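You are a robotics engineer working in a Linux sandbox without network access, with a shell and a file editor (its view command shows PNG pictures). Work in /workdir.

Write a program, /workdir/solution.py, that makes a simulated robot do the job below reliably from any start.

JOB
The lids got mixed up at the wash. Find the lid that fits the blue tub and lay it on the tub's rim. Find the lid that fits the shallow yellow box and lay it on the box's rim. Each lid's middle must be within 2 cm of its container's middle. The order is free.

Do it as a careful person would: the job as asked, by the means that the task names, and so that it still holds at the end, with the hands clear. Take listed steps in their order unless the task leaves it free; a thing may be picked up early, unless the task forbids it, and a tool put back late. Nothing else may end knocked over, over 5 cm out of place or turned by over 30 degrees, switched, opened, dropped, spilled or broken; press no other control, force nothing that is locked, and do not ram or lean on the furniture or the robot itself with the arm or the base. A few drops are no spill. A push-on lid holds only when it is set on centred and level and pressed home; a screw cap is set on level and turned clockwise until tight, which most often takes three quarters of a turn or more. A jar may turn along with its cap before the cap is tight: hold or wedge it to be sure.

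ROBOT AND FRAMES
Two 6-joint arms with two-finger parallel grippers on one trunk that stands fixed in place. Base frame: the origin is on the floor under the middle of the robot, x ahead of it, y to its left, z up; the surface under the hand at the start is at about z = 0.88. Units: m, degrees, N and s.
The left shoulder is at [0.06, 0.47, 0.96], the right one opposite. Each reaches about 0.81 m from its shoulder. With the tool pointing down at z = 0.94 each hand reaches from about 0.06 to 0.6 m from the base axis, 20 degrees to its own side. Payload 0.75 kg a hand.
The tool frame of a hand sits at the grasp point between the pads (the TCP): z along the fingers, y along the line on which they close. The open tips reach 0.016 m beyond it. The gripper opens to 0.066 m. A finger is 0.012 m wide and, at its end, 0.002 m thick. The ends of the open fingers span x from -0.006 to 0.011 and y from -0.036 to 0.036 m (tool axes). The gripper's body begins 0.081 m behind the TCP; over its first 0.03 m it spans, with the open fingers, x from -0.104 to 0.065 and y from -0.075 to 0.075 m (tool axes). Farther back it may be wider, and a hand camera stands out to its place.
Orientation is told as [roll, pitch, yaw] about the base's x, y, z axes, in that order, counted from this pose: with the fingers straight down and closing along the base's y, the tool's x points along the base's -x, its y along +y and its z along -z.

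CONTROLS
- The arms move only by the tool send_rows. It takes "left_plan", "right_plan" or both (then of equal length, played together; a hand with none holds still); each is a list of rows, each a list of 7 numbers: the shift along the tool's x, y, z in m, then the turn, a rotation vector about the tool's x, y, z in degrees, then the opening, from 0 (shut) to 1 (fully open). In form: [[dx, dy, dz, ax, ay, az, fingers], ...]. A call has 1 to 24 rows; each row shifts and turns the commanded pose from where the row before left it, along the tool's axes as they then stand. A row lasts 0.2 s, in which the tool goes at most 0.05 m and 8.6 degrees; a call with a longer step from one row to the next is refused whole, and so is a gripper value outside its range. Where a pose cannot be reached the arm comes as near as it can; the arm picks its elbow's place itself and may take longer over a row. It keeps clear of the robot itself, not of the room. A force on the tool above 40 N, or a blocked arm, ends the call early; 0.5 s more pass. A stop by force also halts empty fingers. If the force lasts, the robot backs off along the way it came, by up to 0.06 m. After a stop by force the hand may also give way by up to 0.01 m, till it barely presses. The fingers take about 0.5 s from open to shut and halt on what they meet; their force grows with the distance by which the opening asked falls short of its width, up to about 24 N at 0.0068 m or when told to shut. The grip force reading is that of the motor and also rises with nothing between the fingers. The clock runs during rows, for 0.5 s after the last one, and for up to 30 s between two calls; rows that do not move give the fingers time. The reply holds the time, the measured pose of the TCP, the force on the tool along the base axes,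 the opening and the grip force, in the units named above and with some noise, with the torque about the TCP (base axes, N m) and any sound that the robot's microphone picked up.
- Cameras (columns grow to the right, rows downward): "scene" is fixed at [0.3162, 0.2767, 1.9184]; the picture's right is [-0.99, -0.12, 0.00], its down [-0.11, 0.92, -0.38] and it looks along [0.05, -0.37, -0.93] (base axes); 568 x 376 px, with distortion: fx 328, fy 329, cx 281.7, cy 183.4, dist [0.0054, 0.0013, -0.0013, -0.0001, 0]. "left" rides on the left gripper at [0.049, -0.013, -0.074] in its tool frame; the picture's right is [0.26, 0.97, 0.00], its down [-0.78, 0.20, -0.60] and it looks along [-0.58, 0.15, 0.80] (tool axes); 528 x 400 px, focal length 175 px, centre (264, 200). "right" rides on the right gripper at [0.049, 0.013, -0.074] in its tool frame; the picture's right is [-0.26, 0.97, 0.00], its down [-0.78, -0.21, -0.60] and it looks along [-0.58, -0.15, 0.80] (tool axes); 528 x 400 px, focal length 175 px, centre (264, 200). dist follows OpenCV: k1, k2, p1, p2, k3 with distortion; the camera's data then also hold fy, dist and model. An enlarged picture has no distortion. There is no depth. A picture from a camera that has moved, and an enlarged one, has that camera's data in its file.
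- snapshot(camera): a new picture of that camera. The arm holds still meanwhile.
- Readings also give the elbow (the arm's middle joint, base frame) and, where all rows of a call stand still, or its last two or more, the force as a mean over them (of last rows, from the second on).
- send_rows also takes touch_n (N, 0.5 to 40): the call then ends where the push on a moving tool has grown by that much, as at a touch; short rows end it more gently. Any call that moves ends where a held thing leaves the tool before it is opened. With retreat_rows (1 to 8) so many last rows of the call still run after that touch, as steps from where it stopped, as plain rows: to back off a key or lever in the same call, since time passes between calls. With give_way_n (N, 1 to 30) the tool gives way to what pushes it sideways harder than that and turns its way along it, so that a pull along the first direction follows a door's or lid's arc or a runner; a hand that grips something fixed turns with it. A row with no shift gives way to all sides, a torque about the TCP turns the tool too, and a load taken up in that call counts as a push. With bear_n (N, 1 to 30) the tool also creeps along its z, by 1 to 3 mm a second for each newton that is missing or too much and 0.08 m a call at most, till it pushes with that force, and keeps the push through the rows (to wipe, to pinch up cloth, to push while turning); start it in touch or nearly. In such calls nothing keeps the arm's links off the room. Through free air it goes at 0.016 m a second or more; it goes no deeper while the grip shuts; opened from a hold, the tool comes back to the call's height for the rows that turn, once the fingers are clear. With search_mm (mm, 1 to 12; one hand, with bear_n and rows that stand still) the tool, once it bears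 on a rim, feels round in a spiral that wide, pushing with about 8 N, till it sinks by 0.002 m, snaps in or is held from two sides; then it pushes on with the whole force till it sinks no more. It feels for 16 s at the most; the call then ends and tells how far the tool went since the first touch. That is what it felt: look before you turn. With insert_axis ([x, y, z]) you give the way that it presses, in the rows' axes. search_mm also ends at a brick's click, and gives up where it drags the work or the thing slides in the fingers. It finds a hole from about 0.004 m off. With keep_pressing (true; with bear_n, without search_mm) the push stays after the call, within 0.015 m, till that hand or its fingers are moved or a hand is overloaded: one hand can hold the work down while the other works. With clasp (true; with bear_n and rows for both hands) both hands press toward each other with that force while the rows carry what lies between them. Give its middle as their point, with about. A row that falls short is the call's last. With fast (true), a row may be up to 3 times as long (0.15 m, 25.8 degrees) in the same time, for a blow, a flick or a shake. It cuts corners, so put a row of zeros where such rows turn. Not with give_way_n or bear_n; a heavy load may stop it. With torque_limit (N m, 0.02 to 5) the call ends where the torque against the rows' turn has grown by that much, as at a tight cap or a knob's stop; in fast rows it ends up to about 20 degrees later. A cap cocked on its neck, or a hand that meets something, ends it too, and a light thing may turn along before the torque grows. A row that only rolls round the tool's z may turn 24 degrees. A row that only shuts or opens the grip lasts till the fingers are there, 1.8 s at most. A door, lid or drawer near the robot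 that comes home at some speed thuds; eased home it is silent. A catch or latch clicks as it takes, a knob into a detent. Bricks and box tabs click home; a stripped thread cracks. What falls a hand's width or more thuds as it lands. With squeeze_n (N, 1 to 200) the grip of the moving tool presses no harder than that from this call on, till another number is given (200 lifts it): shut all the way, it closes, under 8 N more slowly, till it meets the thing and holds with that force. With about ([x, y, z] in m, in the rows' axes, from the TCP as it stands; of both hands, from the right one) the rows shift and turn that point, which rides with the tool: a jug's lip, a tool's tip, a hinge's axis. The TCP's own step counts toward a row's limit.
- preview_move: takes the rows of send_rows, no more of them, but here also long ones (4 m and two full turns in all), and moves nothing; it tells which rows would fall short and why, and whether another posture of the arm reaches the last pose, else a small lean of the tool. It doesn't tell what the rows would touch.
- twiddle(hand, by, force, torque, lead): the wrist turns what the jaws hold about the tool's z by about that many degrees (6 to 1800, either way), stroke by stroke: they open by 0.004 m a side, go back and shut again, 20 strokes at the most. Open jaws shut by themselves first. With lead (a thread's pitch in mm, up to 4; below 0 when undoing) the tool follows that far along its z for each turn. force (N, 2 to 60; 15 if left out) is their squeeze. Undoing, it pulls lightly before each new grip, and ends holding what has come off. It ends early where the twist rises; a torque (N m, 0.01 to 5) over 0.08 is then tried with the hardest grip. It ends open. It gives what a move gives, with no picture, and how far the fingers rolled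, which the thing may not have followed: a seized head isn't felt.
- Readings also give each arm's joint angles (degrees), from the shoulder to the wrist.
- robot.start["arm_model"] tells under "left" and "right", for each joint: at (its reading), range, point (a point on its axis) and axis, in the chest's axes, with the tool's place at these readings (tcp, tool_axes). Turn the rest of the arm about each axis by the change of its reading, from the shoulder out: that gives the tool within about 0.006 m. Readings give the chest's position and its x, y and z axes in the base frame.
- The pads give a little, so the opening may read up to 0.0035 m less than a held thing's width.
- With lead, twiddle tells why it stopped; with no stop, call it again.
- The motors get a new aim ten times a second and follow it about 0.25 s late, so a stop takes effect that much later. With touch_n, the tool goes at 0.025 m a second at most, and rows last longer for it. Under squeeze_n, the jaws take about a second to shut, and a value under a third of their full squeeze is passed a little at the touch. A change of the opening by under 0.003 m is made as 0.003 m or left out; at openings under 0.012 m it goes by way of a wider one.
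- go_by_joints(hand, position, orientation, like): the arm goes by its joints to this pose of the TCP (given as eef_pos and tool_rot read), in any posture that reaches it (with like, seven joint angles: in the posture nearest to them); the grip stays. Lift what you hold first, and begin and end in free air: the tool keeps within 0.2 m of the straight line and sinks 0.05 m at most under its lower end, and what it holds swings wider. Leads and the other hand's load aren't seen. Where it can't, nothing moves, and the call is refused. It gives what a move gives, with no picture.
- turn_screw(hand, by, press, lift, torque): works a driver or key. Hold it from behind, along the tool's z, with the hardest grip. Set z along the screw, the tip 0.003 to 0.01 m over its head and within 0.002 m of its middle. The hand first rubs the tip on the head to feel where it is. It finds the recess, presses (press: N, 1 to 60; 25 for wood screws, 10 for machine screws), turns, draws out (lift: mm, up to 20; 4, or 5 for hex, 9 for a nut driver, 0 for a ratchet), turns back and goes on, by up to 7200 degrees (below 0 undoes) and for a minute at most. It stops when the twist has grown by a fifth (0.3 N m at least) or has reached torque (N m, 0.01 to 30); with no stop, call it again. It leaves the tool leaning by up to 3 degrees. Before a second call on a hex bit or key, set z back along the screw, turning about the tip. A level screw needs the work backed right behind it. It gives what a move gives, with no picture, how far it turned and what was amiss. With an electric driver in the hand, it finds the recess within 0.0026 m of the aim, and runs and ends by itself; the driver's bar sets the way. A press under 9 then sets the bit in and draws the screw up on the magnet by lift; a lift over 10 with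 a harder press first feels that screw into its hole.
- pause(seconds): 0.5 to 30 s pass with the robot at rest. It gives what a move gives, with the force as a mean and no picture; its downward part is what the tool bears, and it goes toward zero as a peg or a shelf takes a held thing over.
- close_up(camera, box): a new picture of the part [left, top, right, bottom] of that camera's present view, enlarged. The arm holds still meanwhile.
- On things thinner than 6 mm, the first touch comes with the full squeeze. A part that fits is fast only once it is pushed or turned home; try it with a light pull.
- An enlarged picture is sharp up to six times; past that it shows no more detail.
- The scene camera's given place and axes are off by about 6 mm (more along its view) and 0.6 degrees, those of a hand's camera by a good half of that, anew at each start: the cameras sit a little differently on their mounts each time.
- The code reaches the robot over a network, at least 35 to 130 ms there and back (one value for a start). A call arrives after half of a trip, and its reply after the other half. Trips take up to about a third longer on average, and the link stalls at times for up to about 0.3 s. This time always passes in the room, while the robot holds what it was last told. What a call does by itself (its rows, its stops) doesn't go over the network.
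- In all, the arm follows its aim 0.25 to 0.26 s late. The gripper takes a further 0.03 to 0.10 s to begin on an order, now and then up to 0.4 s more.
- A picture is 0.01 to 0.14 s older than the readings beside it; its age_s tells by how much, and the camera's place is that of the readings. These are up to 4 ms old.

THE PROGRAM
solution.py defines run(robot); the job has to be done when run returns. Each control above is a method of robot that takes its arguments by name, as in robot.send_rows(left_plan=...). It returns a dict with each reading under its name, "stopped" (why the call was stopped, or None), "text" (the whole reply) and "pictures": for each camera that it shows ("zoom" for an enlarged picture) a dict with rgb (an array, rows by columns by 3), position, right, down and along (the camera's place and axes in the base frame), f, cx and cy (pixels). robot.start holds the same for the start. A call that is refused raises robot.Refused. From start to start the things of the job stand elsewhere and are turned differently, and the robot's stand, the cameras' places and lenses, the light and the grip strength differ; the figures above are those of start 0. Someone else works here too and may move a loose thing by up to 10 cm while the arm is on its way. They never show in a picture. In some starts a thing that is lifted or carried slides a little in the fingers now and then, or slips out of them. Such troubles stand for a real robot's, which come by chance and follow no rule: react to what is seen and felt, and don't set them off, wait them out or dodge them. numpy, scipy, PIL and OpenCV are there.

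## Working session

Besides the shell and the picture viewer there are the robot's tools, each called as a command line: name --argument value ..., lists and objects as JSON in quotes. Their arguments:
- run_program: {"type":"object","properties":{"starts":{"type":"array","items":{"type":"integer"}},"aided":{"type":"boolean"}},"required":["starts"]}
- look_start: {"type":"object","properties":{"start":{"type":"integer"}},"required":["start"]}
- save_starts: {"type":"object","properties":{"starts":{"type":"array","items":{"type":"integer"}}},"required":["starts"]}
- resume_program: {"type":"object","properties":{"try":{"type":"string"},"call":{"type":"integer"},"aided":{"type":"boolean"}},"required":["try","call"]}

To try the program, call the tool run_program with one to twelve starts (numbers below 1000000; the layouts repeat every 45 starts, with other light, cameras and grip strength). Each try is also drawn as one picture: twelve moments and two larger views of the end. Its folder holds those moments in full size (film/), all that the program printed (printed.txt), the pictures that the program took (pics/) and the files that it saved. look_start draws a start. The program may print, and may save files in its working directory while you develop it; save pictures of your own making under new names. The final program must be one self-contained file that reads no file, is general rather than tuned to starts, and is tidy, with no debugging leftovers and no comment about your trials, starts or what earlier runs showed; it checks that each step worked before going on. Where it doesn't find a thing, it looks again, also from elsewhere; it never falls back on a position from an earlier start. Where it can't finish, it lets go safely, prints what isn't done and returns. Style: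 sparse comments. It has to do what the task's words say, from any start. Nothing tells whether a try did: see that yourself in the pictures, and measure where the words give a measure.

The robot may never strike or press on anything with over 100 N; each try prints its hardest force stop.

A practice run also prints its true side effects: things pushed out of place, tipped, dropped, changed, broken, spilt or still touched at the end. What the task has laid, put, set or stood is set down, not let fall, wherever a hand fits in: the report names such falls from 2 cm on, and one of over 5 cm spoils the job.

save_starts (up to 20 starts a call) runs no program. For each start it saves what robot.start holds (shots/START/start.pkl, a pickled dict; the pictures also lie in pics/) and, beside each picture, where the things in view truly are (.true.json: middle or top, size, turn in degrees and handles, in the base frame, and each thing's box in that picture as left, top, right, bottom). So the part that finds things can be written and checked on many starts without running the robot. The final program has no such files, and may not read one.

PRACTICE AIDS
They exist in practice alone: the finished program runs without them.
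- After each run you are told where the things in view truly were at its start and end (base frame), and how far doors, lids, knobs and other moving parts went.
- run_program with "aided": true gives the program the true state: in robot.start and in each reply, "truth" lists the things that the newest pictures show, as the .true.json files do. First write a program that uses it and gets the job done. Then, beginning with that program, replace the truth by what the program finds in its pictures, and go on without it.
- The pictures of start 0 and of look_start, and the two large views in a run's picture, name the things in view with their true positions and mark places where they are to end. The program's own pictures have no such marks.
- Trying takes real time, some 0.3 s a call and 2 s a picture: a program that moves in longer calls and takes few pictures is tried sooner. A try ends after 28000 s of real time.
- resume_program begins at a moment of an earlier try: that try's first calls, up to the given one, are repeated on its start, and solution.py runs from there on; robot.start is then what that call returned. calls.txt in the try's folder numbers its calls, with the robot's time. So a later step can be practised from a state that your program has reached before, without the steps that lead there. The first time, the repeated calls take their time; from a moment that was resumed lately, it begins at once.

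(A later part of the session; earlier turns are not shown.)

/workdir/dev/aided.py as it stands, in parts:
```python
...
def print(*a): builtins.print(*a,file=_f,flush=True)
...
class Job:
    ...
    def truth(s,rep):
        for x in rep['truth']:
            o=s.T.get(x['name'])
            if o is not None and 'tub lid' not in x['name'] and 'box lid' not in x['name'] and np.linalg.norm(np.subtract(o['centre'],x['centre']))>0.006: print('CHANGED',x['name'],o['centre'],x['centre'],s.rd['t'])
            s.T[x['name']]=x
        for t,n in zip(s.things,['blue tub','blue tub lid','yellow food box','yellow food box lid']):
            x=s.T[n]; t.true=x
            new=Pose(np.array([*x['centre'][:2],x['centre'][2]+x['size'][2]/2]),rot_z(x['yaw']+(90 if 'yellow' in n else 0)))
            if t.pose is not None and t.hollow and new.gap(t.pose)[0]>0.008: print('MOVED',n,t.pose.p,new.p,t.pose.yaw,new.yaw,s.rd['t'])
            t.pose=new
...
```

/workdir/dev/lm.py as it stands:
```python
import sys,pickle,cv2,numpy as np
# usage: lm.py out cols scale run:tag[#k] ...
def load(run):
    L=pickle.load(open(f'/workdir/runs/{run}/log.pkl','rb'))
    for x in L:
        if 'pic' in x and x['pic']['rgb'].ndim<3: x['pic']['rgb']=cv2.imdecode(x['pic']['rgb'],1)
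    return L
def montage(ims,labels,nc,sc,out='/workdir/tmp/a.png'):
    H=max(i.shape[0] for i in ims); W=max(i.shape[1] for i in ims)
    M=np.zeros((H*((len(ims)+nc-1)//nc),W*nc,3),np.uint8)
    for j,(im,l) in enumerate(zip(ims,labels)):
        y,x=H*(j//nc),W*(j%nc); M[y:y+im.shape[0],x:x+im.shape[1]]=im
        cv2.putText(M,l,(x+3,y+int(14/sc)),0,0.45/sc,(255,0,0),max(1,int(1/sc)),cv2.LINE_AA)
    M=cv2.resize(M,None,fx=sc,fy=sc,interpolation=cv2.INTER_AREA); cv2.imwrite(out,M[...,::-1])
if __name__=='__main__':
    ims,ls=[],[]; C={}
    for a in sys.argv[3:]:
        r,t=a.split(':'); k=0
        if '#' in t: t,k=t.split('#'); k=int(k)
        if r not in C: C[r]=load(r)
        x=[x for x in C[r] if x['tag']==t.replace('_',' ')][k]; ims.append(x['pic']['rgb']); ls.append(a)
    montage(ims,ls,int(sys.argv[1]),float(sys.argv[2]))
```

```bash
cd /workdir; tail -12 runs/010_start0/log.txt | cut -c1-260; grep -H -E "MOVED|CHANGED|NOTE" runs/010_*/log.txt | grep -v start0/ | cut -c1-220; grep -h -E "held:" runs/010_*/log.txt
```

```text
NOTE None [('right hand out of reach, approached as far as the arm can', 'row 2 (row 2: joint 4 at its end (1 is at the shoulder); short by 0.003 m and 1.0 degrees)')] [50.9, 12.3, 0.0, 109.2, -174.9, 25.5, -95.3] [0.4298, -0.028, 1.0625] cmd [14.6966 62.0948 
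NOTE None [('right hand out of reach, approached as far as the arm can', 'row 2 (row 2: joint 4 at its end (1 is at the shoulder); short by 0.003 m and 1.0 degrees)')] [50.9, 12.3, 0.0, 109.2, -175.6, 25.5, -94.8] [0.4289, -0.027, 1.0627] cmd [  48.4031    9.6
NOTE None [('right hand out of reach, approached as far as the arm can', 'row 2 (row 2: joint 4 at its end (1 is at the shoulder); short by 0.003 m and 1.0 degrees)')] [50.9, 12.3, 0.0, 109.0, -175.5, 24.8, -95.2] [0.4291, -0.0265, 1.0622] cmd [  48.4031    9.
NOTE None [('right hand out of reach, approached as far as the arm can', 'row 10 (row 10: joint 4 at its end (1 is at the shoulder); short by 0.003 m and 1.0 degrees)')] [50.8, 12.3, 0.0, 108.5, -175.6, 24.4, -95.3] [0.4307, -0.0262, 1.0638] cmd [  48.4031    
NOTE None [('right hand out of reach, approached as far as the arm can', 'row 2 (row 2: joint 4 at its end (1 is at the shoulder); short by 0.005 m and 1.0 degrees)')] [54.9, 12.2, 0.0, 111.6, -175.3, 25.6, -95.4] [0.3924, -0.009, 1.0449] cmd [15.9067 61.1962 
NOTE None [('right hand out of reach, approached as far as the arm can', 'row 2 (row 2: joint 4 at its end (1 is at the shoulder); short by 0.004 m and 1.0 degrees)')] [54.9, 12.2, 0.0, 111.6, -175.4, 25.6, -95.3] [0.3923, -0.0089, 1.0452] cmd [  51.2031    9.
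NOTE None [('right hand out of reach, approached as far as the arm can', 'row 2 (row 2: joint 4 at its end (1 is at the shoulder); short by 0.004 m and 1.0 degrees)')] [54.9, 12.1, 0.0, 111.5, -175.2, 25.0, -95.7] [0.3926, -0.0088, 1.0446] cmd [  51.2031    9.
NOTE None [('right hand out of reach, approached as far as the arm can', 'row 2 (row 2: joint 4 at its end (1 is at the shoulder); short by 0.004 m and 1.0 degrees)')] [54.8, 12.1, 0.0, 111.4, -175.4, 25.0, -95.6] [0.393, -0.009, 1.045] cmd [  51.2031    9.035
NOTE None [('right hand out of reach, approached as far as the arm can', 'row 2 (row 2: joint 4 at its end (1 is at the shoulder); short by 0.005 m and 1.0 degrees)')] [57.7, 11.1, 0.0, 113.7, -174.8, 25.6, -95.9] [0.3657, -0.0013, 1.0394] cmd [15.8941 62.1641
NOTE None [('right hand out of reach, approached as far as the arm can', 'row 2 (row 2: joint 4 at its end (1 is at the shoulder); short by 0.004 m and 1.0 degrees)')] [57.6, 11.1, 0.0, 113.7, -175.5, 25.6, -95.4] [0.3659, -0.0014, 1.0397] cmd [  52.8031    8.
NOTE None [('right hand out of reach, approached as far as the arm can', 'row 2 (row 2: joint 4 at its end (1 is at the shoulder); short by 0.004 m and 1.0 degrees)')] [57.4, 11.1, 0.0, 113.6, -175.6, 25.5, -95.1] [0.3668, -0.0019, 1.0398] cmd [  52.7031    8.
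NOTE None [('right hand out of reach, approached as far as the arm can', 'row 2 (row 2: joint 4 at its end (1 is at the shoulder); short by 0.004 m and 1.0 degrees)')] [57.4, 11.1, 0.0, 113.6, -175.7, 25.0, -95.1] [0.3668, -0.0019, 1.0388] cmd [  52.5031    8.
runs/010_start13/log.txt:CHANGED ballpoint pen [0.771, -0.189, 0.885] [0.825, -0.448, 0.885] 67.5
runs/010_start13/log.txt:CHANGED ballpoint pen [0.825, -0.448, 0.885] [0.835, -0.403, 0.885] 67.5
runs/010_start13/log.txt:CHANGED ballpoint pen [0.835, -0.403, 0.885] [0.825, -0.448, 0.885] 73.5
runs/010_start13/log.txt:CHANGED ballpoint pen [0.825, -0.448, 0.885] [0.835, -0.403, 0.885] 73.5
runs/010_start13/log.txt:CHANGED ballpoint pen [0.835, -0.403, 0.885] [0.771, -0.189, 0.885] 73.5
runs/010_start13/log.txt:CHANGED ballpoint pen [0.771, -0.189, 0.885] [0.825, -0.448, 0.885] 78.5
runs/010_start13/log.txt:CHANGED ballpoint pen [0.825, -0.448, 0.885] [0.835, -0.403, 0.885] 78.5
runs/010_start13/log.txt:CHANGED ballpoint pen [0.835, -0.403, 0.885] [0.825, -0.448, 0.885] 78.5
runs/010_start13/log.txt:CHANGED ballpoint pen [0.825, -0.448, 0.885] [0.835, -0.403, 0.885] 78.5
runs/010_start13/log.txt:CHANGED ballpoint pen [0.835, -0.403, 0.885] [0.771, -0.189, 0.885] 87.2
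runs/010_start13/log.txt:CHANGED ballpoint pen [0.771, -0.189, 0.885] [0.835, -0.403, 0.885] 87.2
runs/010_start13/log.txt:CHANGED ballpoint pen [0.835, -0.403, 0.885] [0.825, -0.448, 0.885] 87.2
runs/010_start13/log.txt:CHANGED ballpoint pen [0.825, -0.448, 0.885] [0.771, -0.189, 0.885] 87.2
runs/010_start13/log.txt:CHANGED ballpoint pen [0.771, -0.189, 0.885] [0.835, -0.403, 0.885] 87.2
runs/010_start13/log.txt:CHANGED ballpoint pen [0.835, -0.403, 0.885] [0.825, -0.448, 0.885] 87.2
runs/010_start13/log.txt:CHANGED ballpoint pen [0.825, -0.448, 0.885] [0.771, -0.189, 0.885] 90.0
runs/010_start13/log.txt:CHANGED ballpoint pen [0.771, -0.189, 0.885] [0.835, -0.403, 0.885] 90.0
runs/010_start13/log.txt:CHANGED ballpoint pen [0.835, -0.403, 0.885] [0.825, -0.448, 0.885] 90.0
runs/010_start13/log.txt:CHANGED ballpoint pen [0.825, -0.448, 0.885] [0.771, -0.189, 0.885] 90.0
runs/010_start13/log.txt:CHANGED ballpoint pen [0.771, -0.189, 0.885] [0.835, -0.403, 0.885] 90.0
runs/010_start13/log.txt:CHANGED ballpoint pen [0.835, -0.403, 0.885] [0.825, -0.448, 0.885] 90.0
runs/010_start13/log.txt:CHANGED ballpoint pen [0.825, -0.448, 0.885] [0.771, -0.189, 0.885] 94.6
runs/010_start13/log.txt:CHANGED ballpoint pen [0.771, -0.189, 0.885] [0.835, -0.403, 0.885] 94.6
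runs/010_start13/log.txt:CHANGED ballpoint pen [0.835, -0.403, 0.885] [0.825, -0.448, 0.885] 94.6
runs/010_start13/log.txt:CHANGED ballpoint pen [0.825, -0.448, 0.885] [0.771, -0.189, 0.885] 95.7
runs/010_start13/log.txt:CHANGED ballpoint pen [0.771, -0.189, 0.885] [0.835, -0.403, 0.885] 95.7
runs/010_start13/log.txt:CHANGED ballpoint pen [0.835, -0.403, 0.885] [0.825, -0.448, 0.885] 95.7
runs/010_start13/log.txt:CHANGED ballpoint pen [0.825, -0.448, 0.885] [0.771, -0.189, 0.885] 101.9
runs/010_start13/log.txt:CHANGED ballpoint pen [0.771, -0.189, 0.885] [0.825, -0.448, 0.885] 101.9
runs/010_start13/log.txt:CHANGED ballpoint pen [0.825, -0.448, 0.885] [0.835, -0.403, 0.885] 101.9
runs/010_start13/log.txt:CHANGED ballpoint pen [0.835, -0.403, 0.885] [0.771, -0.189, 0.885] 109.7
runs/010_start13/log.txt:CHANGED ballpoint pen [0.771, -0.189, 0.885] [0.835, -0.403, 0.885] 109.7
runs/010_start13/log.txt:CHANGED ballpoint pen [0.835, -0.403, 0.885] [0.825, -0.448, 0.885] 109.7
runs/010_start13/log.txt:CHANGED ballpoint pen [0.825, -0.448, 0.885] [0.771, -0.189, 0.885] 112.6
runs/010_start13/log.txt:CHANGED ballpoint pen [0.771, -0.189, 0.885] [0.835, -0.403, 0.885] 112.6
runs/010_start13/log.txt:CHANGED ballpoint pen [0.835, -0.403, 0.885] [0.825, -0.448, 0.885] 112.6
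runs/010_start13/log.txt:CHANGED ballpoint pen [0.825, -0.448, 0.885] [0.771, -0.189, 0.885] 113.5
runs/010_start13/log.txt:CHANGED ballpoint pen [0.771, -0.189, 0.885] [0.835, -0.403, 0.885] 113.5
runs/010_start13/log.txt:CHANGED ballpoint pen [0.835, -0.403, 0.885] [0.825, -0.448, 0.885] 113.5
runs/010_start15/log.txt:CHANGED ballpoint pen [0.721, -0.089, 0.885] [0.775, -0.348, 0.885] 71.2
runs/010_start15/log.txt:CHANGED ballpoint pen [0.775, -0.348, 0.885] [0.785, -0.303, 0.885] 71.2
runs/010_start15/log.txt:CHANGED ballpoint pen [0.785, -0.303, 0.885] [0.775, -0.348, 0.885] 74.3
runs/010_start15/log.txt:CHANGED ballpoint pen [0.775, -0.348, 0.885] [0.785, -0.303, 0.885] 74.3
runs/010_start15/log.txt:CHANGED ballpoint pen [0.785, -0.303, 0.885] [0.721, -0.089, 0.885] 74.3
runs/010_start15/log.txt:CHANGED ballpoint pen [0.721, -0.089, 0.885] [0.775, -0.348, 0.885] 78.9
runs/010_start15/log.txt:CHANGED ballpoint pen [0.775, -0.348, 0.885] [0.785, -0.303, 0.885] 78.9
runs/010_start15/log.txt:CHANGED ballpoint pen [0.785, -0.303, 0.885] [0.775, -0.348, 0.885] 78.9
runs/010_start15/log.txt:CHANGED ballpoint pen [0.775, -0.348, 0.885] [0.785, -0.303, 0.885] 78.9
runs/010_start15/log.txt:CHANGED ballpoint pen [0.785, -0.303, 0.885] [0.721, -0.089, 0.885] 84.8
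runs/010_start15/log.txt:CHANGED ballpoint pen [0.721, -0.089, 0.885] [0.785, -0.303, 0.885] 84.8
runs/010_start15/log.txt:CHANGED ballpoint pen [0.785, -0.303, 0.885] [0.775, -0.348, 0.885] 84.8
runs/010_start15/log.txt:CHANGED ballpoint pen [0.775, -0.348, 0.885] [0.721, -0.089, 0.885] 84.8
runs/010_start15/log.txt:CHANGED ballpoint pen [0.721, -0.089, 0.885] [0.785, -0.303, 0.885] 84.8
runs/010_start15/log.txt:CHANGED ballpoint pen [0.785, -0.303, 0.885] [0.775, -0.348, 0.885] 84.8
runs/010_start15/log.txt:CHANGED ballpoint pen [0.775, -0.348, 0.885] [0.721, -0.089, 0.885] 85.8
runs/010_start15/log.txt:CHANGED ballpoint pen [0.721, -0.089, 0.885] [0.785, -0.303, 0.885] 85.8
runs/010_start15/log.txt:CHANGED ballpoint pen [0.785, -0.303, 0.885] [0.775, -0.348, 0.885] 85.8
runs/010_start15/log.txt:CHANGED ballpoint pen [0.775, -0.348, 0.885] [0.721, -0.089, 0.885] 85.8
runs/010_start15/log.txt:CHANGED ballpoint pen [0.721, -0.089, 0.885] [0.785, -0.303, 0.885] 85.8
runs/010_start15/log.txt:CHANGED ballpoint pen [0.785, -0.303, 0.885] [0.775, -0.348, 0.885] 85.8
runs/010_start15/log.txt:CHANGED ballpoint pen [0.775, -0.348, 0.885] [0.721, -0.089, 0.885] 87.3
runs/010_start15/log.txt:CHANGED ballpoint pen [0.721, -0.089, 0.885] [0.785, -0.303, 0.885] 87.3
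runs/010_start15/log.txt:CHANGED ballpoint pen [0.785, -0.303, 0.885] [0.775, -0.348, 0.885] 87.3
runs/010_start15/log.txt:CHANGED ballpoint pen [0.775, -0.348, 0.885] [0.721, -0.089, 0.885] 88.3
runs/010_start15/log.txt:CHANGED ballpoint pen [0.721, -0.089, 0.885] [0.785, -0.303, 0.885] 88.3
runs/010_start15/log.txt:CHANGED ballpoint pen [0.785, -0.303, 0.885] [0.775, -0.348, 0.885] 88.3
runs/010_start15/log.txt:CHANGED ballpoint pen [0.775, -0.348, 0.885] [0.721, -0.089, 0.885] 94.7
runs/010_start15/log.txt:CHANGED ballpoint pen [0.721, -0.089, 0.885] [0.785, -0.303, 0.885] 94.7
runs/010_start15/log.txt:CHANGED ballpoint pen [0.785, -0.303, 0.885] [0.775, -0.348, 0.885] 94.7
runs/010_start15/log.txt:CHANGED ballpoint pen [0.775, -0.348, 0.885] [0.721, -0.089, 0.885] 104.0
runs/010_start15/log.txt:CHANGED ballpoint pen [0.721, -0.089, 0.885] [0.785, -0.303, 0.885] 104.0
runs/010_start15/log.txt:CHANGED ballpoint pen [0.785, -0.303, 0.885] [0.775, -0.348, 0.885] 104.0
runs/010_start15/log.txt:CHANGED ballpoint pen [0.775, -0.348, 0.885] [0.721, -0.089, 0.885] 106.8
runs/010_start15/log.txt:CHANGED ballpoint pen [0.721, -0.089, 0.885] [0.785, -0.303, 0.885] 106.8
runs/010_start15/log.txt:CHANGED ballpoint pen [0.785, -0.303, 0.885] [0.775, -0.348, 0.885] 106.8
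runs/010_start15/log.txt:CHANGED ballpoint pen [0.775, -0.348, 0.885] [0.721, -0.089, 0.885] 107.7
runs/010_start15/log.txt:CHANGED ballpoint pen [0.721, -0.089, 0.885] [0.785, -0.303, 0.885] 107.7
runs/010_start15/log.txt:CHANGED ballpoint pen [0.785, -0.303, 0.885] [0.775, -0.348, 0.885] 107.7
runs/010_start16/log.txt:CHANGED ballpoint pen [0.775, -0.349, 0.885] [0.721, -0.089, 0.885] 76.0
runs/010_start16/log.txt:CHANGED ballpoint pen [0.721, -0.089, 0.885] [0.785, -0.304, 0.885] 76.0
runs/010_start16/log.txt:CHANGED ballpoint pen [0.785, -0.304, 0.885] [0.775, -0.349, 0.885] 82.1
runs/010_start16/log.txt:CHANGED ballpoint pen [0.775, -0.349, 0.885] [0.785, -0.304, 0.885] 82.1
runs/010_start16/log.txt:CHANGED ballpoint pen [0.785, -0.304, 0.885] [0.721, -0.089, 0.885] 82.1
runs/010_start16/log.txt:CHANGED ballpoint pen [0.721, -0.089, 0.885] [0.775, -0.349, 0.885] 87.9
runs/010_start16/log.txt:CHANGED ballpoint pen [0.775, -0.349, 0.885] [0.785, -0.304, 0.885] 87.9
runs/010_start16/log.txt:CHANGED ballpoint pen [0.785, -0.304, 0.885] [0.775, -0.349, 0.885] 87.9
runs/010_start16/log.txt:CHANGED ballpoint pen [0.775, -0.349, 0.885] [0.785, -0.304, 0.885] 87.9
runs/010_start16/log.txt:CHANGED ballpoint pen [0.785, -0.304, 0.885] [0.721, -0.089, 0.885] 95.3
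runs/010_start16/log.txt:CHANGED ballpoint pen [0.721, -0.089, 0.885] [0.785, -0.304, 0.885] 95.3
runs/010_start16/log.txt:CHANGED ballpoint pen [0.785, -0.304, 0.885] [0.775, -0.349, 0.885] 95.3
runs/010_start16/log.txt:CHANGED ballpoint pen [0.775, -0.349, 0.885] [0.721, -0.089, 0.885] 95.3
runs/010_start16/log.txt:CHANGED ballpoint pen [0.721, -0.089, 0.885] [0.785, -0.304, 0.885] 95.3
runs/010_start16/log.txt:CHANGED ballpoint pen [0.785, -0.304, 0.885] [0.775, -0.349, 0.885] 95.3
runs/010_start16/log.txt:CHANGED ballpoint pen [0.775, -0.349, 0.885] [0.721, -0.089, 0.885] 99.2
runs/010_start16/log.txt:CHANGED ballpoint pen [0.721, -0.089, 0.885] [0.785, -0.304, 0.885] 99.2
runs/010_start16/log.txt:CHANGED ballpoint pen [0.785, -0.304, 0.885] [0.775, -0.349, 0.885] 99.2
runs/010_start16/log.txt:CHANGED ballpoint pen [0.775, -0.349, 0.885] [0.721, -0.089, 0.885] 99.2
runs/010_start16/log.txt:CHANGED ballpoint pen [0.721, -0.089, 0.885] [0.785, -0.304, 0.885] 99.2
runs/010_start16/log.txt:CHANGED ballpoint pen [0.785, -0.304, 0.885] [0.775, -0.349, 0.885] 99.2
runs/010_start16/log.txt:CHANGED ballpoint pen [0.775, -0.349, 0.885] [0.721, -0.089, 0.885] 101.2
runs/010_start16/log.txt:CHANGED ballpoint pen [0.721, -0.089, 0.885] [0.785, -0.304, 0.885] 101.2
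runs/010_start16/log.txt:CHANGED ballpoint pen [0.785, -0.304, 0.885] [0.775, -0.349, 0.885] 101.2
runs/010_start16/log.txt:CHANGED ballpoint pen [0.775, -0.349, 0.885] [0.721, -0.089, 0.885] 103.2
runs/010_start16/log.txt:CHANGED ballpoint pen [0.721, -0.089, 0.885] [0.785, -0.304, 0.885] 103.2
runs/010_start16/log.txt:CHANGED ballpoint pen [0.785, -0.304, 0.885] [0.775, -0.349, 0.885] 103.2
runs/010_start16/log.txt:CHANGED ballpoint pen [0.775, -0.349, 0.885] [0.721, -0.089, 0.885] 109.1
runs/010_start16/log.txt:CHANGED ballpoint pen [0.721, -0.089, 0.885] [0.775, -0.349, 0.885] 109.1
runs/010_start16/log.txt:CHANGED ballpoint pen [0.775, -0.349, 0.885] [0.785, -0.304, 0.885] 109.1
runs/010_start16/log.txt:CHANGED ballpoint pen [0.785, -0.304, 0.885] [0.721, -0.089, 0.885] 117.3
runs/010_start16/log.txt:CHANGED ballpoint pen [0.721, -0.089, 0.885] [0.785, -0.304, 0.885] 117.3
runs/010_start16/log.txt:CHANGED ballpoint pen [0.785, -0.304, 0.885] [0.775, -0.349, 0.885] 117.3
runs/010_start16/log.txt:CHANGED ballpoint pen [0.775, -0.349, 0.885] [0.721, -0.089, 0.885] 120.3
runs/010_start16/log.txt:CHANGED ballpoint pen [0.721, -0.089, 0.885] [0.785, -0.304, 0.885] 120.3
runs/010_start16/log.txt:CHANGED ballpoint pen [0.785, -0.304, 0.885] [0.775, -0.349, 0.885] 120.3
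runs/010_start17/log.txt:CHANGED blue tub [0.442, 0.059, 0.908] [0.449, 0.061, 0.908] 57.8
runs/010_start17/log.txt:CHANGED ballpoint pen [0.775, -0.398, 0.885] [0.785, -0.353, 0.885] 74.2
runs/010_start17/log.txt:CHANGED ballpoint pen [0.785, -0.353, 0.885] [0.775, -0.398, 0.885] 78.5
runs/010_start17/log.txt:CHANGED ballpoint pen [0.775, -0.398, 0.885] [0.785, -0.353, 0.885] 78.5
runs/010_start17/log.txt:CHANGED ballpoint pen [0.785, -0.353, 0.885] [0.775, -0.398, 0.885] 86.5
runs/010_start17/log.txt:CHANGED ballpoint pen [0.775, -0.398, 0.885] [0.785, -0.353, 0.885] 86.5
runs/010_start17/log.txt:CHANGED ballpoint pen [0.785, -0.353, 0.885] [0.775, -0.398, 0.885] 86.5
< truncated lines 135-230 >
...399, 0.885] [0.835, -0.354, 0.885] 90.5
runs/010_start6/log.txt:CHANGED ballpoint pen [0.835, -0.354, 0.885] [0.825, -0.399, 0.885] 90.5
runs/010_start6/log.txt:CHANGED ballpoint pen [0.825, -0.399, 0.885] [0.835, -0.354, 0.885] 90.5
runs/010_start6/log.txt:CHANGED ballpoint pen [0.835, -0.354, 0.885] [0.771, -0.139, 0.885] 96.5
runs/010_start6/log.txt:CHANGED ballpoint pen [0.771, -0.139, 0.885] [0.835, -0.354, 0.885] 96.5
runs/010_start6/log.txt:CHANGED ballpoint pen [0.835, -0.354, 0.885] [0.825, -0.399, 0.885] 96.5
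runs/010_start6/log.txt:CHANGED ballpoint pen [0.825, -0.399, 0.885] [0.771, -0.139, 0.885] 96.5
runs/010_start6/log.txt:CHANGED ballpoint pen [0.771, -0.139, 0.885] [0.835, -0.354, 0.885] 96.5
runs/010_start6/log.txt:CHANGED ballpoint pen [0.835, -0.354, 0.885] [0.825, -0.399, 0.885] 96.5
runs/010_start6/log.txt:CHANGED ballpoint pen [0.825, -0.399, 0.885] [0.771, -0.139, 0.885] 100.2
runs/010_start6/log.txt:CHANGED ballpoint pen [0.771, -0.139, 0.885] [0.835, -0.354, 0.885] 100.2
runs/010_start6/log.txt:CHANGED ballpoint pen [0.835, -0.354, 0.885] [0.825, -0.399, 0.885] 100.2
runs/010_start6/log.txt:CHANGED ballpoint pen [0.825, -0.399, 0.885] [0.771, -0.139, 0.885] 100.2
runs/010_start6/log.txt:CHANGED ballpoint pen [0.771, -0.139, 0.885] [0.835, -0.354, 0.885] 100.2
runs/010_start6/log.txt:CHANGED ballpoint pen [0.835, -0.354, 0.885] [0.825, -0.399, 0.885] 100.2
runs/010_start6/log.txt:CHANGED ballpoint pen [0.825, -0.399, 0.885] [0.771, -0.139, 0.885] 102.7
runs/010_start6/log.txt:CHANGED ballpoint pen [0.771, -0.139, 0.885] [0.835, -0.354, 0.885] 102.7
runs/010_start6/log.txt:CHANGED ballpoint pen [0.835, -0.354, 0.885] [0.825, -0.399, 0.885] 102.7
runs/010_start6/log.txt:CHANGED ballpoint pen [0.825, -0.399, 0.885] [0.771, -0.139, 0.885] 105.4
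runs/010_start6/log.txt:CHANGED ballpoint pen [0.771, -0.139, 0.885] [0.835, -0.354, 0.885] 105.4
runs/010_start6/log.txt:CHANGED ballpoint pen [0.835, -0.354, 0.885] [0.825, -0.399, 0.885] 105.4
runs/010_start6/log.txt:CHANGED ballpoint pen [0.825, -0.399, 0.885] [0.771, -0.139, 0.885] 112.4
runs/010_start6/log.txt:CHANGED ballpoint pen [0.771, -0.139, 0.885] [0.825, -0.399, 0.885] 112.4
runs/010_start6/log.txt:CHANGED ballpoint pen [0.825, -0.399, 0.885] [0.835, -0.354, 0.885] 112.4
runs/010_start6/log.txt:CHANGED ballpoint pen [0.835, -0.354, 0.885] [0.771, -0.139, 0.885] 121.3
runs/010_start6/log.txt:CHANGED ballpoint pen [0.771, -0.139, 0.885] [0.835, -0.354, 0.885] 121.3
runs/010_start6/log.txt:CHANGED ballpoint pen [0.835, -0.354, 0.885] [0.825, -0.399, 0.885] 121.3
runs/010_start6/log.txt:CHANGED ballpoint pen [0.825, -0.399, 0.885] [0.771, -0.139, 0.885] 124.3
runs/010_start6/log.txt:CHANGED ballpoint pen [0.771, -0.139, 0.885] [0.835, -0.354, 0.885] 124.3
runs/010_start6/log.txt:CHANGED ballpoint pen [0.835, -0.354, 0.885] [0.825, -0.399, 0.885] 124.3
runs/010_start7/log.txt:CHANGED ballpoint pen [0.721, -0.189, 0.885] [0.775, -0.449, 0.885] 69.5
runs/010_start7/log.txt:CHANGED ballpoint pen [0.775, -0.449, 0.885] [0.785, -0.404, 0.885] 69.5
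runs/010_start7/log.txt:CHANGED ballpoint pen [0.785, -0.404, 0.885] [0.775, -0.449, 0.885] 72.8
runs/010_start7/log.txt:CHANGED ballpoint pen [0.775, -0.449, 0.885] [0.785, -0.404, 0.885] 72.8
runs/010_start7/log.txt:CHANGED ballpoint pen [0.785, -0.404, 0.885] [0.721, -0.189, 0.885] 72.8
runs/010_start7/log.txt:CHANGED ballpoint pen [0.721, -0.189, 0.885] [0.785, -0.404, 0.885] 85.0
runs/010_start7/log.txt:CHANGED ballpoint pen [0.785, -0.404, 0.885] [0.775, -0.449, 0.885] 85.0
runs/010_start7/log.txt:CHANGED ballpoint pen [0.775, -0.449, 0.885] [0.721, -0.189, 0.885] 85.0
runs/010_start7/log.txt:CHANGED ballpoint pen [0.721, -0.189, 0.885] [0.785, -0.404, 0.885] 85.0
runs/010_start7/log.txt:CHANGED ballpoint pen [0.785, -0.404, 0.885] [0.775, -0.449, 0.885] 85.0
runs/010_start7/log.txt:CHANGED ballpoint pen [0.775, -0.449, 0.885] [0.721, -0.189, 0.885] 89.2
runs/010_start7/log.txt:CHANGED ballpoint pen [0.721, -0.189, 0.885] [0.785, -0.404, 0.885] 89.2
runs/010_start7/log.txt:CHANGED ballpoint pen [0.785, -0.404, 0.885] [0.775, -0.449, 0.885] 89.2
runs/010_start7/log.txt:CHANGED ballpoint pen [0.775, -0.449, 0.885] [0.721, -0.189, 0.885] 89.2
runs/010_start7/log.txt:CHANGED ballpoint pen [0.721, -0.189, 0.885] [0.785, -0.404, 0.885] 89.2
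runs/010_start7/log.txt:CHANGED ballpoint pen [0.785, -0.404, 0.885] [0.775, -0.449, 0.885] 89.2
runs/010_start7/log.txt:CHANGED ballpoint pen [0.775, -0.449, 0.885] [0.721, -0.189, 0.885] 90.4
runs/010_start7/log.txt:CHANGED ballpoint pen [0.721, -0.189, 0.885] [0.775, -0.449, 0.885] 90.4
runs/010_start7/log.txt:CHANGED ballpoint pen [0.775, -0.449, 0.885] [0.785, -0.404, 0.885] 90.4
runs/010_start7/log.txt:CHANGED ballpoint pen [0.785, -0.404, 0.885] [0.721, -0.189, 0.885] 91.4
runs/010_start7/log.txt:CHANGED ballpoint pen [0.721, -0.189, 0.885] [0.775, -0.449, 0.885] 91.4
runs/010_start7/log.txt:CHANGED ballpoint pen [0.775, -0.449, 0.885] [0.785, -0.404, 0.885] 91.4
runs/010_start7/log.txt:CHANGED ballpoint pen [0.785, -0.404, 0.885] [0.721, -0.189, 0.885] 96.5
runs/010_start7/log.txt:CHANGED ballpoint pen [0.721, -0.189, 0.885] [0.775, -0.449, 0.885] 96.5
runs/010_start7/log.txt:CHANGED ballpoint pen [0.775, -0.449, 0.885] [0.785, -0.404, 0.885] 96.5
runs/010_start7/log.txt:CHANGED ballpoint pen [0.785, -0.404, 0.885] [0.721, -0.189, 0.885] 105.6
runs/010_start7/log.txt:CHANGED ballpoint pen [0.721, -0.189, 0.885] [0.785, -0.404, 0.885] 105.6
runs/010_start7/log.txt:CHANGED ballpoint pen [0.785, -0.404, 0.885] [0.775, -0.449, 0.885] 105.6
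runs/010_start7/log.txt:CHANGED ballpoint pen [0.775, -0.449, 0.885] [0.721, -0.189, 0.885] 108.4
runs/010_start7/log.txt:CHANGED ballpoint pen [0.721, -0.189, 0.885] [0.785, -0.404, 0.885] 108.4
runs/010_start7/log.txt:CHANGED ballpoint pen [0.785, -0.404, 0.885] [0.775, -0.449, 0.885] 108.4
runs/010_start8/log.txt:CHANGED ballpoint pen [0.721, -0.139, 0.885] [0.775, -0.399, 0.885] 78.5
runs/010_start8/log.txt:CHANGED ballpoint pen [0.775, -0.399, 0.885] [0.785, -0.354, 0.885] 78.5
runs/010_start8/log.txt:CHANGED ballpoint pen [0.785, -0.354, 0.885] [0.775, -0.399, 0.885] 83.5
runs/010_start8/log.txt:CHANGED ballpoint pen [0.775, -0.399, 0.885] [0.785, -0.354, 0.885] 83.5
runs/010_start8/log.txt:CHANGED ballpoint pen [0.785, -0.354, 0.885] [0.721, -0.139, 0.885] 83.5
runs/010_start8/log.txt:CHANGED ballpoint pen [0.721, -0.139, 0.885] [0.775, -0.399, 0.885] 90.0
runs/010_start8/log.txt:CHANGED ballpoint pen [0.775, -0.399, 0.885] [0.785, -0.354, 0.885] 90.0
runs/010_start8/log.txt:CHANGED ballpoint pen [0.785, -0.354, 0.885] [0.775, -0.399, 0.885] 90.0
runs/010_start8/log.txt:CHANGED ballpoint pen [0.775, -0.399, 0.885] [0.785, -0.354, 0.885] 90.0
runs/010_start8/log.txt:CHANGED ballpoint pen [0.785, -0.354, 0.885] [0.721, -0.139, 0.885] 94.7
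runs/010_start8/log.txt:CHANGED ballpoint pen [0.721, -0.139, 0.885] [0.785, -0.354, 0.885] 94.7
runs/010_start8/log.txt:CHANGED ballpoint pen [0.785, -0.354, 0.885] [0.775, -0.399, 0.885] 94.7
runs/010_start8/log.txt:CHANGED ballpoint pen [0.775, -0.399, 0.885] [0.721, -0.139, 0.885] 94.7
runs/010_start8/log.txt:CHANGED ballpoint pen [0.721, -0.139, 0.885] [0.785, -0.354, 0.885] 94.7
runs/010_start8/log.txt:CHANGED ballpoint pen [0.785, -0.354, 0.885] [0.775, -0.399, 0.885] 94.7
runs/010_start8/log.txt:CHANGED ballpoint pen [0.775, -0.399, 0.885] [0.721, -0.139, 0.885] 97.6
runs/010_start8/log.txt:CHANGED ballpoint pen [0.721, -0.139, 0.885] [0.785, -0.354, 0.885] 97.6
runs/010_start8/log.txt:CHANGED ballpoint pen [0.785, -0.354, 0.885] [0.775, -0.399, 0.885] 97.6
runs/010_start8/log.txt:CHANGED ballpoint pen [0.775, -0.399, 0.885] [0.721, -0.139, 0.885] 97.6
runs/010_start8/log.txt:CHANGED ballpoint pen [0.721, -0.139, 0.885] [0.785, -0.354, 0.885] 97.6
runs/010_start8/log.txt:CHANGED ballpoint pen [0.785, -0.354, 0.885] [0.775, -0.399, 0.885] 97.6
runs/010_start8/log.txt:CHANGED ballpoint pen [0.775, -0.399, 0.885] [0.721, -0.139, 0.885] 102.3
runs/010_start8/log.txt:CHANGED ballpoint pen [0.721, -0.139, 0.885] [0.785, -0.354, 0.885] 102.3
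runs/010_start8/log.txt:CHANGED ballpoint pen [0.785, -0.354, 0.885] [0.775, -0.399, 0.885] 102.3
runs/010_start8/log.txt:CHANGED ballpoint pen [0.775, -0.399, 0.885] [0.721, -0.139, 0.885] 106.5
runs/010_start8/log.txt:CHANGED ballpoint pen [0.721, -0.139, 0.885] [0.785, -0.354, 0.885] 106.5
runs/010_start8/log.txt:CHANGED ballpoint pen [0.785, -0.354, 0.885] [0.775, -0.399, 0.885] 106.5
runs/010_start8/log.txt:CHANGED ballpoint pen [0.775, -0.399, 0.885] [0.721, -0.139, 0.885] 112.1
runs/010_start8/log.txt:CHANGED ballpoint pen [0.721, -0.139, 0.885] [0.775, -0.399, 0.885] 112.1
runs/010_start8/log.txt:CHANGED ballpoint pen [0.775, -0.399, 0.885] [0.785, -0.354, 0.885] 112.1
runs/010_start8/log.txt:CHANGED ballpoint pen [0.785, -0.354, 0.885] [0.721, -0.139, 0.885] 122.0
runs/010_start8/log.txt:CHANGED ballpoint pen [0.721, -0.139, 0.885] [0.785, -0.354, 0.885] 122.0
runs/010_start8/log.txt:CHANGED ballpoint pen [0.785, -0.354, 0.885] [0.775, -0.399, 0.885] 122.0
runs/010_start8/log.txt:CHANGED ballpoint pen [0.775, -0.399, 0.885] [0.721, -0.139, 0.885] 125.0
runs/010_start8/log.txt:CHANGED ballpoint pen [0.721, -0.139, 0.885] [0.785, -0.354, 0.885] 125.0
runs/010_start8/log.txt:CHANGED ballpoint pen [0.785, -0.354, 0.885] [0.775, -0.399, 0.885] 125.0
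runs/010_start8/log.txt:CHANGED ballpoint pen [0.775, -0.399, 0.885] [0.721, -0.139, 0.885] 125.9
runs/010_start8/log.txt:CHANGED ballpoint pen [0.721, -0.139, 0.885] [0.785, -0.354, 0.885] 125.9
runs/010_start8/log.txt:CHANGED ballpoint pen [0.785, -0.354, 0.885] [0.775, -0.399, 0.885] 125.9
runs/010_start9/log.txt:CHANGED ballpoint pen [0.721, -0.089, 0.885] [0.775, -0.349, 0.885] 64.4
runs/010_start9/log.txt:CHANGED ballpoint pen [0.775, -0.349, 0.885] [0.785, -0.304, 0.885] 64.4
runs/010_start9/log.txt:CHANGED ballpoint pen [0.785, -0.304, 0.885] [0.775, -0.349, 0.885] 67.6
runs/010_start9/log.txt:CHANGED ballpoint pen [0.775, -0.349, 0.885] [0.785, -0.304, 0.885] 67.6
runs/010_start9/log.txt:CHANGED ballpoint pen [0.785, -0.304, 0.885] [0.721, -0.089, 0.885] 67.6
runs/010_start9/log.txt:CHANGED ballpoint pen [0.721, -0.089, 0.885] [0.775, -0.349, 0.885] 74.5
runs/010_start9/log.txt:CHANGED ballpoint pen [0.775, -0.349, 0.885] [0.785, -0.304, 0.885] 74.5
runs/010_start9/log.txt:CHANGED ballpoint pen [0.785, -0.304, 0.885] [0.775, -0.349, 0.885] 74.5
runs/010_start9/log.txt:CHANGED ballpoint pen [0.775, -0.349, 0.885] [0.785, -0.304, 0.885] 74.5
runs/010_start9/log.txt:CHANGED ballpoint pen [0.785, -0.304, 0.885] [0.721, -0.089, 0.885] 80.9
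runs/010_start9/log.txt:CHANGED ballpoint pen [0.721, -0.089, 0.885] [0.785, -0.304, 0.885] 80.9
runs/010_start9/log.txt:CHANGED ballpoint pen [0.785, -0.304, 0.885] [0.775, -0.349, 0.885] 80.9
runs/010_start9/log.txt:CHANGED ballpoint pen [0.775, -0.349, 0.885] [0.721, -0.089, 0.885] 80.9
runs/010_start9/log.txt:CHANGED ballpoint pen [0.721, -0.089, 0.885] [0.785, -0.304, 0.885] 80.9
runs/010_start9/log.txt:CHANGED ballpoint pen [0.785, -0.304, 0.885] [0.775, -0.349, 0.885] 80.9
runs/010_start9/log.txt:CHANGED ballpoint pen [0.775, -0.349, 0.885] [0.721, -0.089, 0.885] 82.1
runs/010_start9/log.txt:CHANGED ballpoint pen [0.721, -0.089, 0.885] [0.785, -0.304, 0.885] 82.1
runs/010_start9/log.txt:CHANGED ballpoint pen [0.785, -0.304, 0.885] [0.775, -0.349, 0.885] 82.1
runs/010_start9/log.txt:CHANGED ballpoint pen [0.775, -0.349, 0.885] [0.721, -0.089, 0.885] 82.1
runs/010_start9/log.txt:CHANGED ballpoint pen [0.721, -0.089, 0.885] [0.785, -0.304, 0.885] 82.1
runs/010_start9/log.txt:CHANGED ballpoint pen [0.785, -0.304, 0.885] [0.775, -0.349, 0.885] 82.1
runs/010_start9/log.txt:CHANGED ballpoint pen [0.775, -0.349, 0.885] [0.721, -0.089, 0.885] 83.4
runs/010_start9/log.txt:CHANGED ballpoint pen [0.721, -0.089, 0.885] [0.785, -0.304, 0.885] 83.4
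runs/010_start9/log.txt:CHANGED ballpoint pen [0.785, -0.304, 0.885] [0.775, -0.349, 0.885] 83.4
runs/010_start9/log.txt:CHANGED ballpoint pen [0.775, -0.349, 0.885] [0.721, -0.089, 0.885] 85.2
runs/010_start9/log.txt:CHANGED ballpoint pen [0.721, -0.089, 0.885] [0.785, -0.304, 0.885] 85.2
runs/010_start9/log.txt:CHANGED ballpoint pen [0.785, -0.304, 0.885] [0.775, -0.349, 0.885] 85.2
runs/010_start9/log.txt:CHANGED ballpoint pen [0.775, -0.349, 0.885] [0.721, -0.089, 0.885] 91.1
runs/010_start9/log.txt:CHANGED ballpoint pen [0.721, -0.089, 0.885] [0.775, -0.349, 0.885] 91.1
runs/010_start9/log.txt:CHANGED ballpoint pen [0.775, -0.349, 0.885] [0.785, -0.304, 0.885] 91.1
runs/010_start9/log.txt:CHANGED ballpoint pen [0.785, -0.304, 0.885] [0.721, -0.089, 0.885] 98.9
runs/010_start9/log.txt:CHANGED ballpoint pen [0.721, -0.089, 0.885] [0.785, -0.304, 0.885] 98.9
runs/010_start9/log.txt:CHANGED ballpoint pen [0.785, -0.304, 0.885] [0.721, -0.089, 0.885] 101.7
runs/010_start9/log.txt:CHANGED ballpoint pen [0.721, -0.089, 0.885] [0.785, -0.304, 0.885] 101.7
runs/010_start9/log.txt:CHANGED ballpoint pen [0.785, -0.304, 0.885] [0.775, -0.349, 0.885] 101.7
runs/010_start9/log.txt:CHANGED ballpoint pen [0.775, -0.349, 0.885] [0.721, -0.089, 0.885] 102.5
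runs/010_start9/log.txt:CHANGED ballpoint pen [0.721, -0.089, 0.885] [0.785, -0.304, 0.885] 102.5
runs/010_start9/log.txt:CHANGED ballpoint pen [0.785, -0.304, 0.885] [0.775, -0.349, 0.885] 102.5
held: true-expected [ 1.8 -2.4 -2.8] yaw -0.7 tilt 1 0.1 w 0.0069
held: true-expected [  -1.4    1.  -113.2] yaw 0.9 tilt 0 0.2 w 0.0
held: true-expected [-1.9  2.1 11. ] yaw 0.8 tilt 3 0.4 w 0.0068
held: true-expected [-1.1 -0.2  9.4] yaw 0.1 tilt 3 0.1 w 0.0068
held: true-expected [-0.9 -0.2 -3.8] yaw 0.1 tilt 1 0.2 w 0.0069
held: true-expected [ 0.3 -1.1  5.8] yaw 0.1 tilt 2 0.1 w 0.0069
held: true-expected [-0.6 -1.9 -4.5] yaw -0.3 tilt 1 0.6 w 0.0068
held: true-expected [-1.3 -1.3 15.1] yaw 0.1 tilt 3 0.3 w 0.0068
held: true-expected [-0.3 -1.4 -0.2] yaw 0.0 tilt 1 0.3 w 0.0068
held: true-expected [  2.5   0.9 -16.9] yaw 0.0 tilt 4 0.5 w 0.0068
held: true-expected [ 0.2  1.1 11.4] yaw 0.2 tilt 4 0.3 w 0.0069
held: true-expected [ 1.  -0.2 -4.6] yaw -0.1 tilt 3 0.2 w 0.0069
held: true-expected [-0.1 -2.3 -7. ] yaw -0.1 tilt 4 0.1 w 0.007
held: true-expected [  4.    0.6 -12. ] yaw 1.0 tilt 3 0.2 w 0.007
held: true-expected [  6.3   1.3 -11. ] yaw 1.9 tilt 8 0.3 w 0.007
held: true-expected [-7.4 -6.1 10.8] yaw -3.9 tilt 3 0.3 w 0.007
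held: true-expected [0.2 0.6 8.9] yaw 0.9 tilt 4 0.0 w 0.0067
held: true-expected [-2.4 -2.4  4.7] yaw -0.8 tilt 3 0.1 w 0.007
held: true-expected [ 4.5 -2.4 -9.9] yaw -0.2 tilt 2 0.3 w 0.0071
held: true-expected [ 0.7 -1.4  3.8] yaw -0.1 tilt 3 0.4 w 0.0068
held: true-expected [ 3.2  0.1 -9. ] yaw 0.9 tilt 4 0.0 w 0.0071
held: true-expected [ 0.4 -1.   0.7] yaw -0.2 tilt 3 0.1 w 0.0068
held: true-expected [-0.8 -1.6 -5.6] yaw -0.8 tilt 2 0.5 w 0.0069
held: true-expected [0.8 0.2 3.9] yaw -1.0 tilt 2 0.2 w 0.0069
```

```bash
cd /workdir; sed -i "s/if o is not None and 'tub lid' not in x\['name'\]/if o is not None and 'pen' not in x['name'] and 'tub lid' not in x['name']/" dev/aided.py; grep -H -E "MOVED|CHANGED|NOTE" runs/010_*/log.txt | grep -v -E "start0/|pen" | cut -c1-200 | head; python dev/lm.py 3 0.8 010_start0:yellow_survey 010_start0:yellow_take 010_start0:yellow_heldcam 010_start9:yellow_survey 010_start9:yellow_take 010_start9:yellow_highcam 010_start9:yellow_overcam 010_start9:blue_highcam 010_start9:blue_overcam
```

```text
runs/010_start17/log.txt:CHANGED blue tub [0.442, 0.059, 0.908] [0.449, 0.061, 0.908] 57.8
```

View /workdir/tmp/a.png

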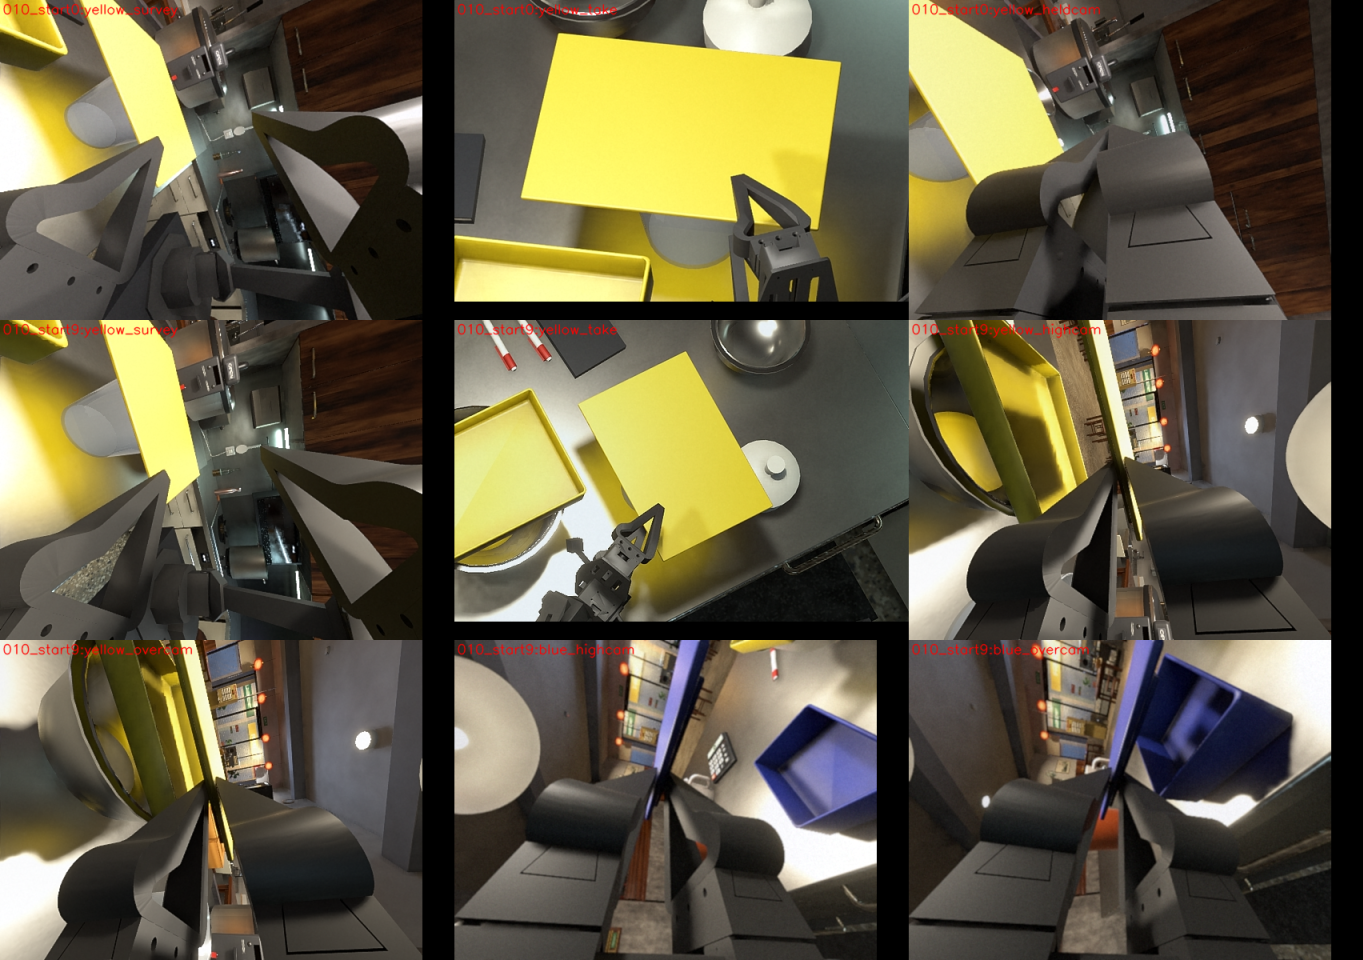

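```bash
cd /workdir; grep -v NOTE runs/010_start0/log.txt | tail -9 | cut -c1-200; python - <<'E'
import pickle
L=pickle.load(open('runs/010_start0/log.pkl','rb'))
for x in L:
    if x['tag'].startswith('yellow') and 'rd' in x:
        t=x['truth']['yellow food box lid']; print(x['tag'],t['centre'],t['yaw'],t['tilt'],x['rd']['right_eef_pos'],x['rd']['right_gripper_width'],x['rd']['right_grip_force'])
E
sed -n '60,80p' runs/010_start0/calls.txt | tr '\n' ';'
```

```text
CHANGED ballpoint pen [0.721, -0.089, 0.885] [0.785, -0.304, 0.885] 83.3
CHANGED ballpoint pen [0.785, -0.304, 0.885] [0.775, -0.349, 0.885] 83.3
CHANGED ballpoint pen [0.775, -0.349, 0.885] [0.721, -0.089, 0.885] 87.2
CHANGED ballpoint pen [0.721, -0.089, 0.885] [0.785, -0.304, 0.885] 87.2
CHANGED ballpoint pen [0.785, -0.304, 0.885] [0.775, -0.349, 0.885] 87.2
CHANGED ballpoint pen [0.775, -0.349, 0.885] [0.721, -0.089, 0.885] 87.2
CHANGED ballpoint pen [0.721, -0.089, 0.885] [0.785, -0.304, 0.885] 87.2
CHANGED ballpoint pen [0.785, -0.304, 0.885] [0.775, -0.349, 0.885] 87.2
   err [ -51.5 -230.6  -57.2] -89.0 tilt 0 2.8 w 0.0
yellow lid [0.48, -0.4, 1.009] 90.0 0 [0.2595, -0.6095, 1.2322] 0.066 0.1
yellow pot [0.48, -0.4, 1.009] 90.0 0 [0.2595, -0.6095, 1.2322] 0.066 0.1
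yellow survey [0.48, -0.4, 1.009] 90.0 0 [0.4017, -0.2906, 1.083] 0.066 0.1
yellow take [0.48, -0.4, 1.009] 90.0 0 [0.4152, -0.3282, 1.0239] 0.066 0.0
yellow held [0.479, -0.4, 1.009] 91.0 0 [0.4148, -0.3291, 1.1223] 0.0 18.5
yellow heldcam [0.479, -0.4, 1.009] 91.0 0 [0.4148, -0.3291, 1.1223] 0.0 18.5
yellow high [0.479, -0.4, 1.009] 91.0 0 [0.4578, -0.2354, 1.1216] 0.0 18.9
yellow highcam [0.479, -0.4, 1.009] 91.0 0 [0.4578, -0.2354, 1.1216] 0.0 18.9
yellow over40 [0.479, -0.4, 1.009] 91.0 0 [0.4584, -0.2349, 1.0699] 0.0 18.5
yellow overcam [0.479, -0.4, 1.009] 91.0 0 [0.4584, -0.2349, 1.0699] 0.0 18.5
60 67.9 s send_rows;61 68.7 s send_rows;62 68.8 s snapshot;63 70.0 s send_rows;64 71.5 s send_rows;65 72.3 s send_rows;66 72.5 s close_up;67 74.1 s send_rows;68 75.1 s send_rows;69 76.1 s send_rows;70 77.3 s send_rows;71 77.5 s close_up;72 77.6 s snapshot;73 81.6 s send_rows;74 82.5 s send_rows;75 83.3 s send_rows;76 83.4 s close_up;77 83.5 s snapshot;78 84.6 s send_rows;79 85.5 s send_rows;80 86.3 s send_rows;
```

```bash
cd /workdir; grep -E "^width|^==|^held" runs/010_start0/log.txt; grep -h "^width" runs/010_*/log.txt | tr '\n' ' '
cat > /tmp/r.py <<'E'
import sys
def run(robot):
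    out=[]
    def p(r,t):
        x=[x for x in r.get('truth',[]) if x['name']=='yellow food box lid']
        print(t,r.get('t'),r.get('right_gripper_width'),r.get('right_grip_force'),r.get('right_eef_pos'),r.get('stopped'),x and (x[0]['centre'],x[0]['yaw'],x[0]['tilt']))
    p(robot.start,'start')
    robot.snapshot(camera='right')
    for o in (0.7,0.4,0.25,0.25,0):
        r=robot.send_rows(right_plan=[[0,0,0,0,0,0,o]]); p(r,o); p(robot.snapshot(camera='right'),'pic')
    for k in range(3):
        r=robot.send_rows(right_plan=[[0,0.01,0,0,0,0,0]]); p(r,'up'); p(robot.snapshot(camera='right'),'pic')
E
cp solution.py tmp/keep.py; cp /tmp/r.py solution.py
```

```text
== blue tub left -1 grip [ 0.0688 -0.0028 -0.004 ] yaw -9.999999999999991
width 0.0069
held: true-expected [ 1.8 -2.4 -2.8] yaw -0.7 tilt 1 0.1 w 0.0069
== yellow food box right 1 grip [ 0.0655 -0.072  -0.004 ] yaw -70.00000000000004
width 0.0
held: true-expected [  -1.4    1.  -113.2] yaw 0.9 tilt 0 0.2 w 0.0
width 0.0069 width 0.0 width 0.0068 width 0.0068 width 0.0072 width 0.0069 width 0.0068 width 0.0068 width 0.007 width 0.0082 width 0.0069 width 0.007 width 0.007 width 0.0081 width 0.0084 width 0.007 width 0.0067 width 0.007 width 0.0084 width 0.0068 width 0.0075 width 0.0071 width 0.0069 width 0.0069 
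```

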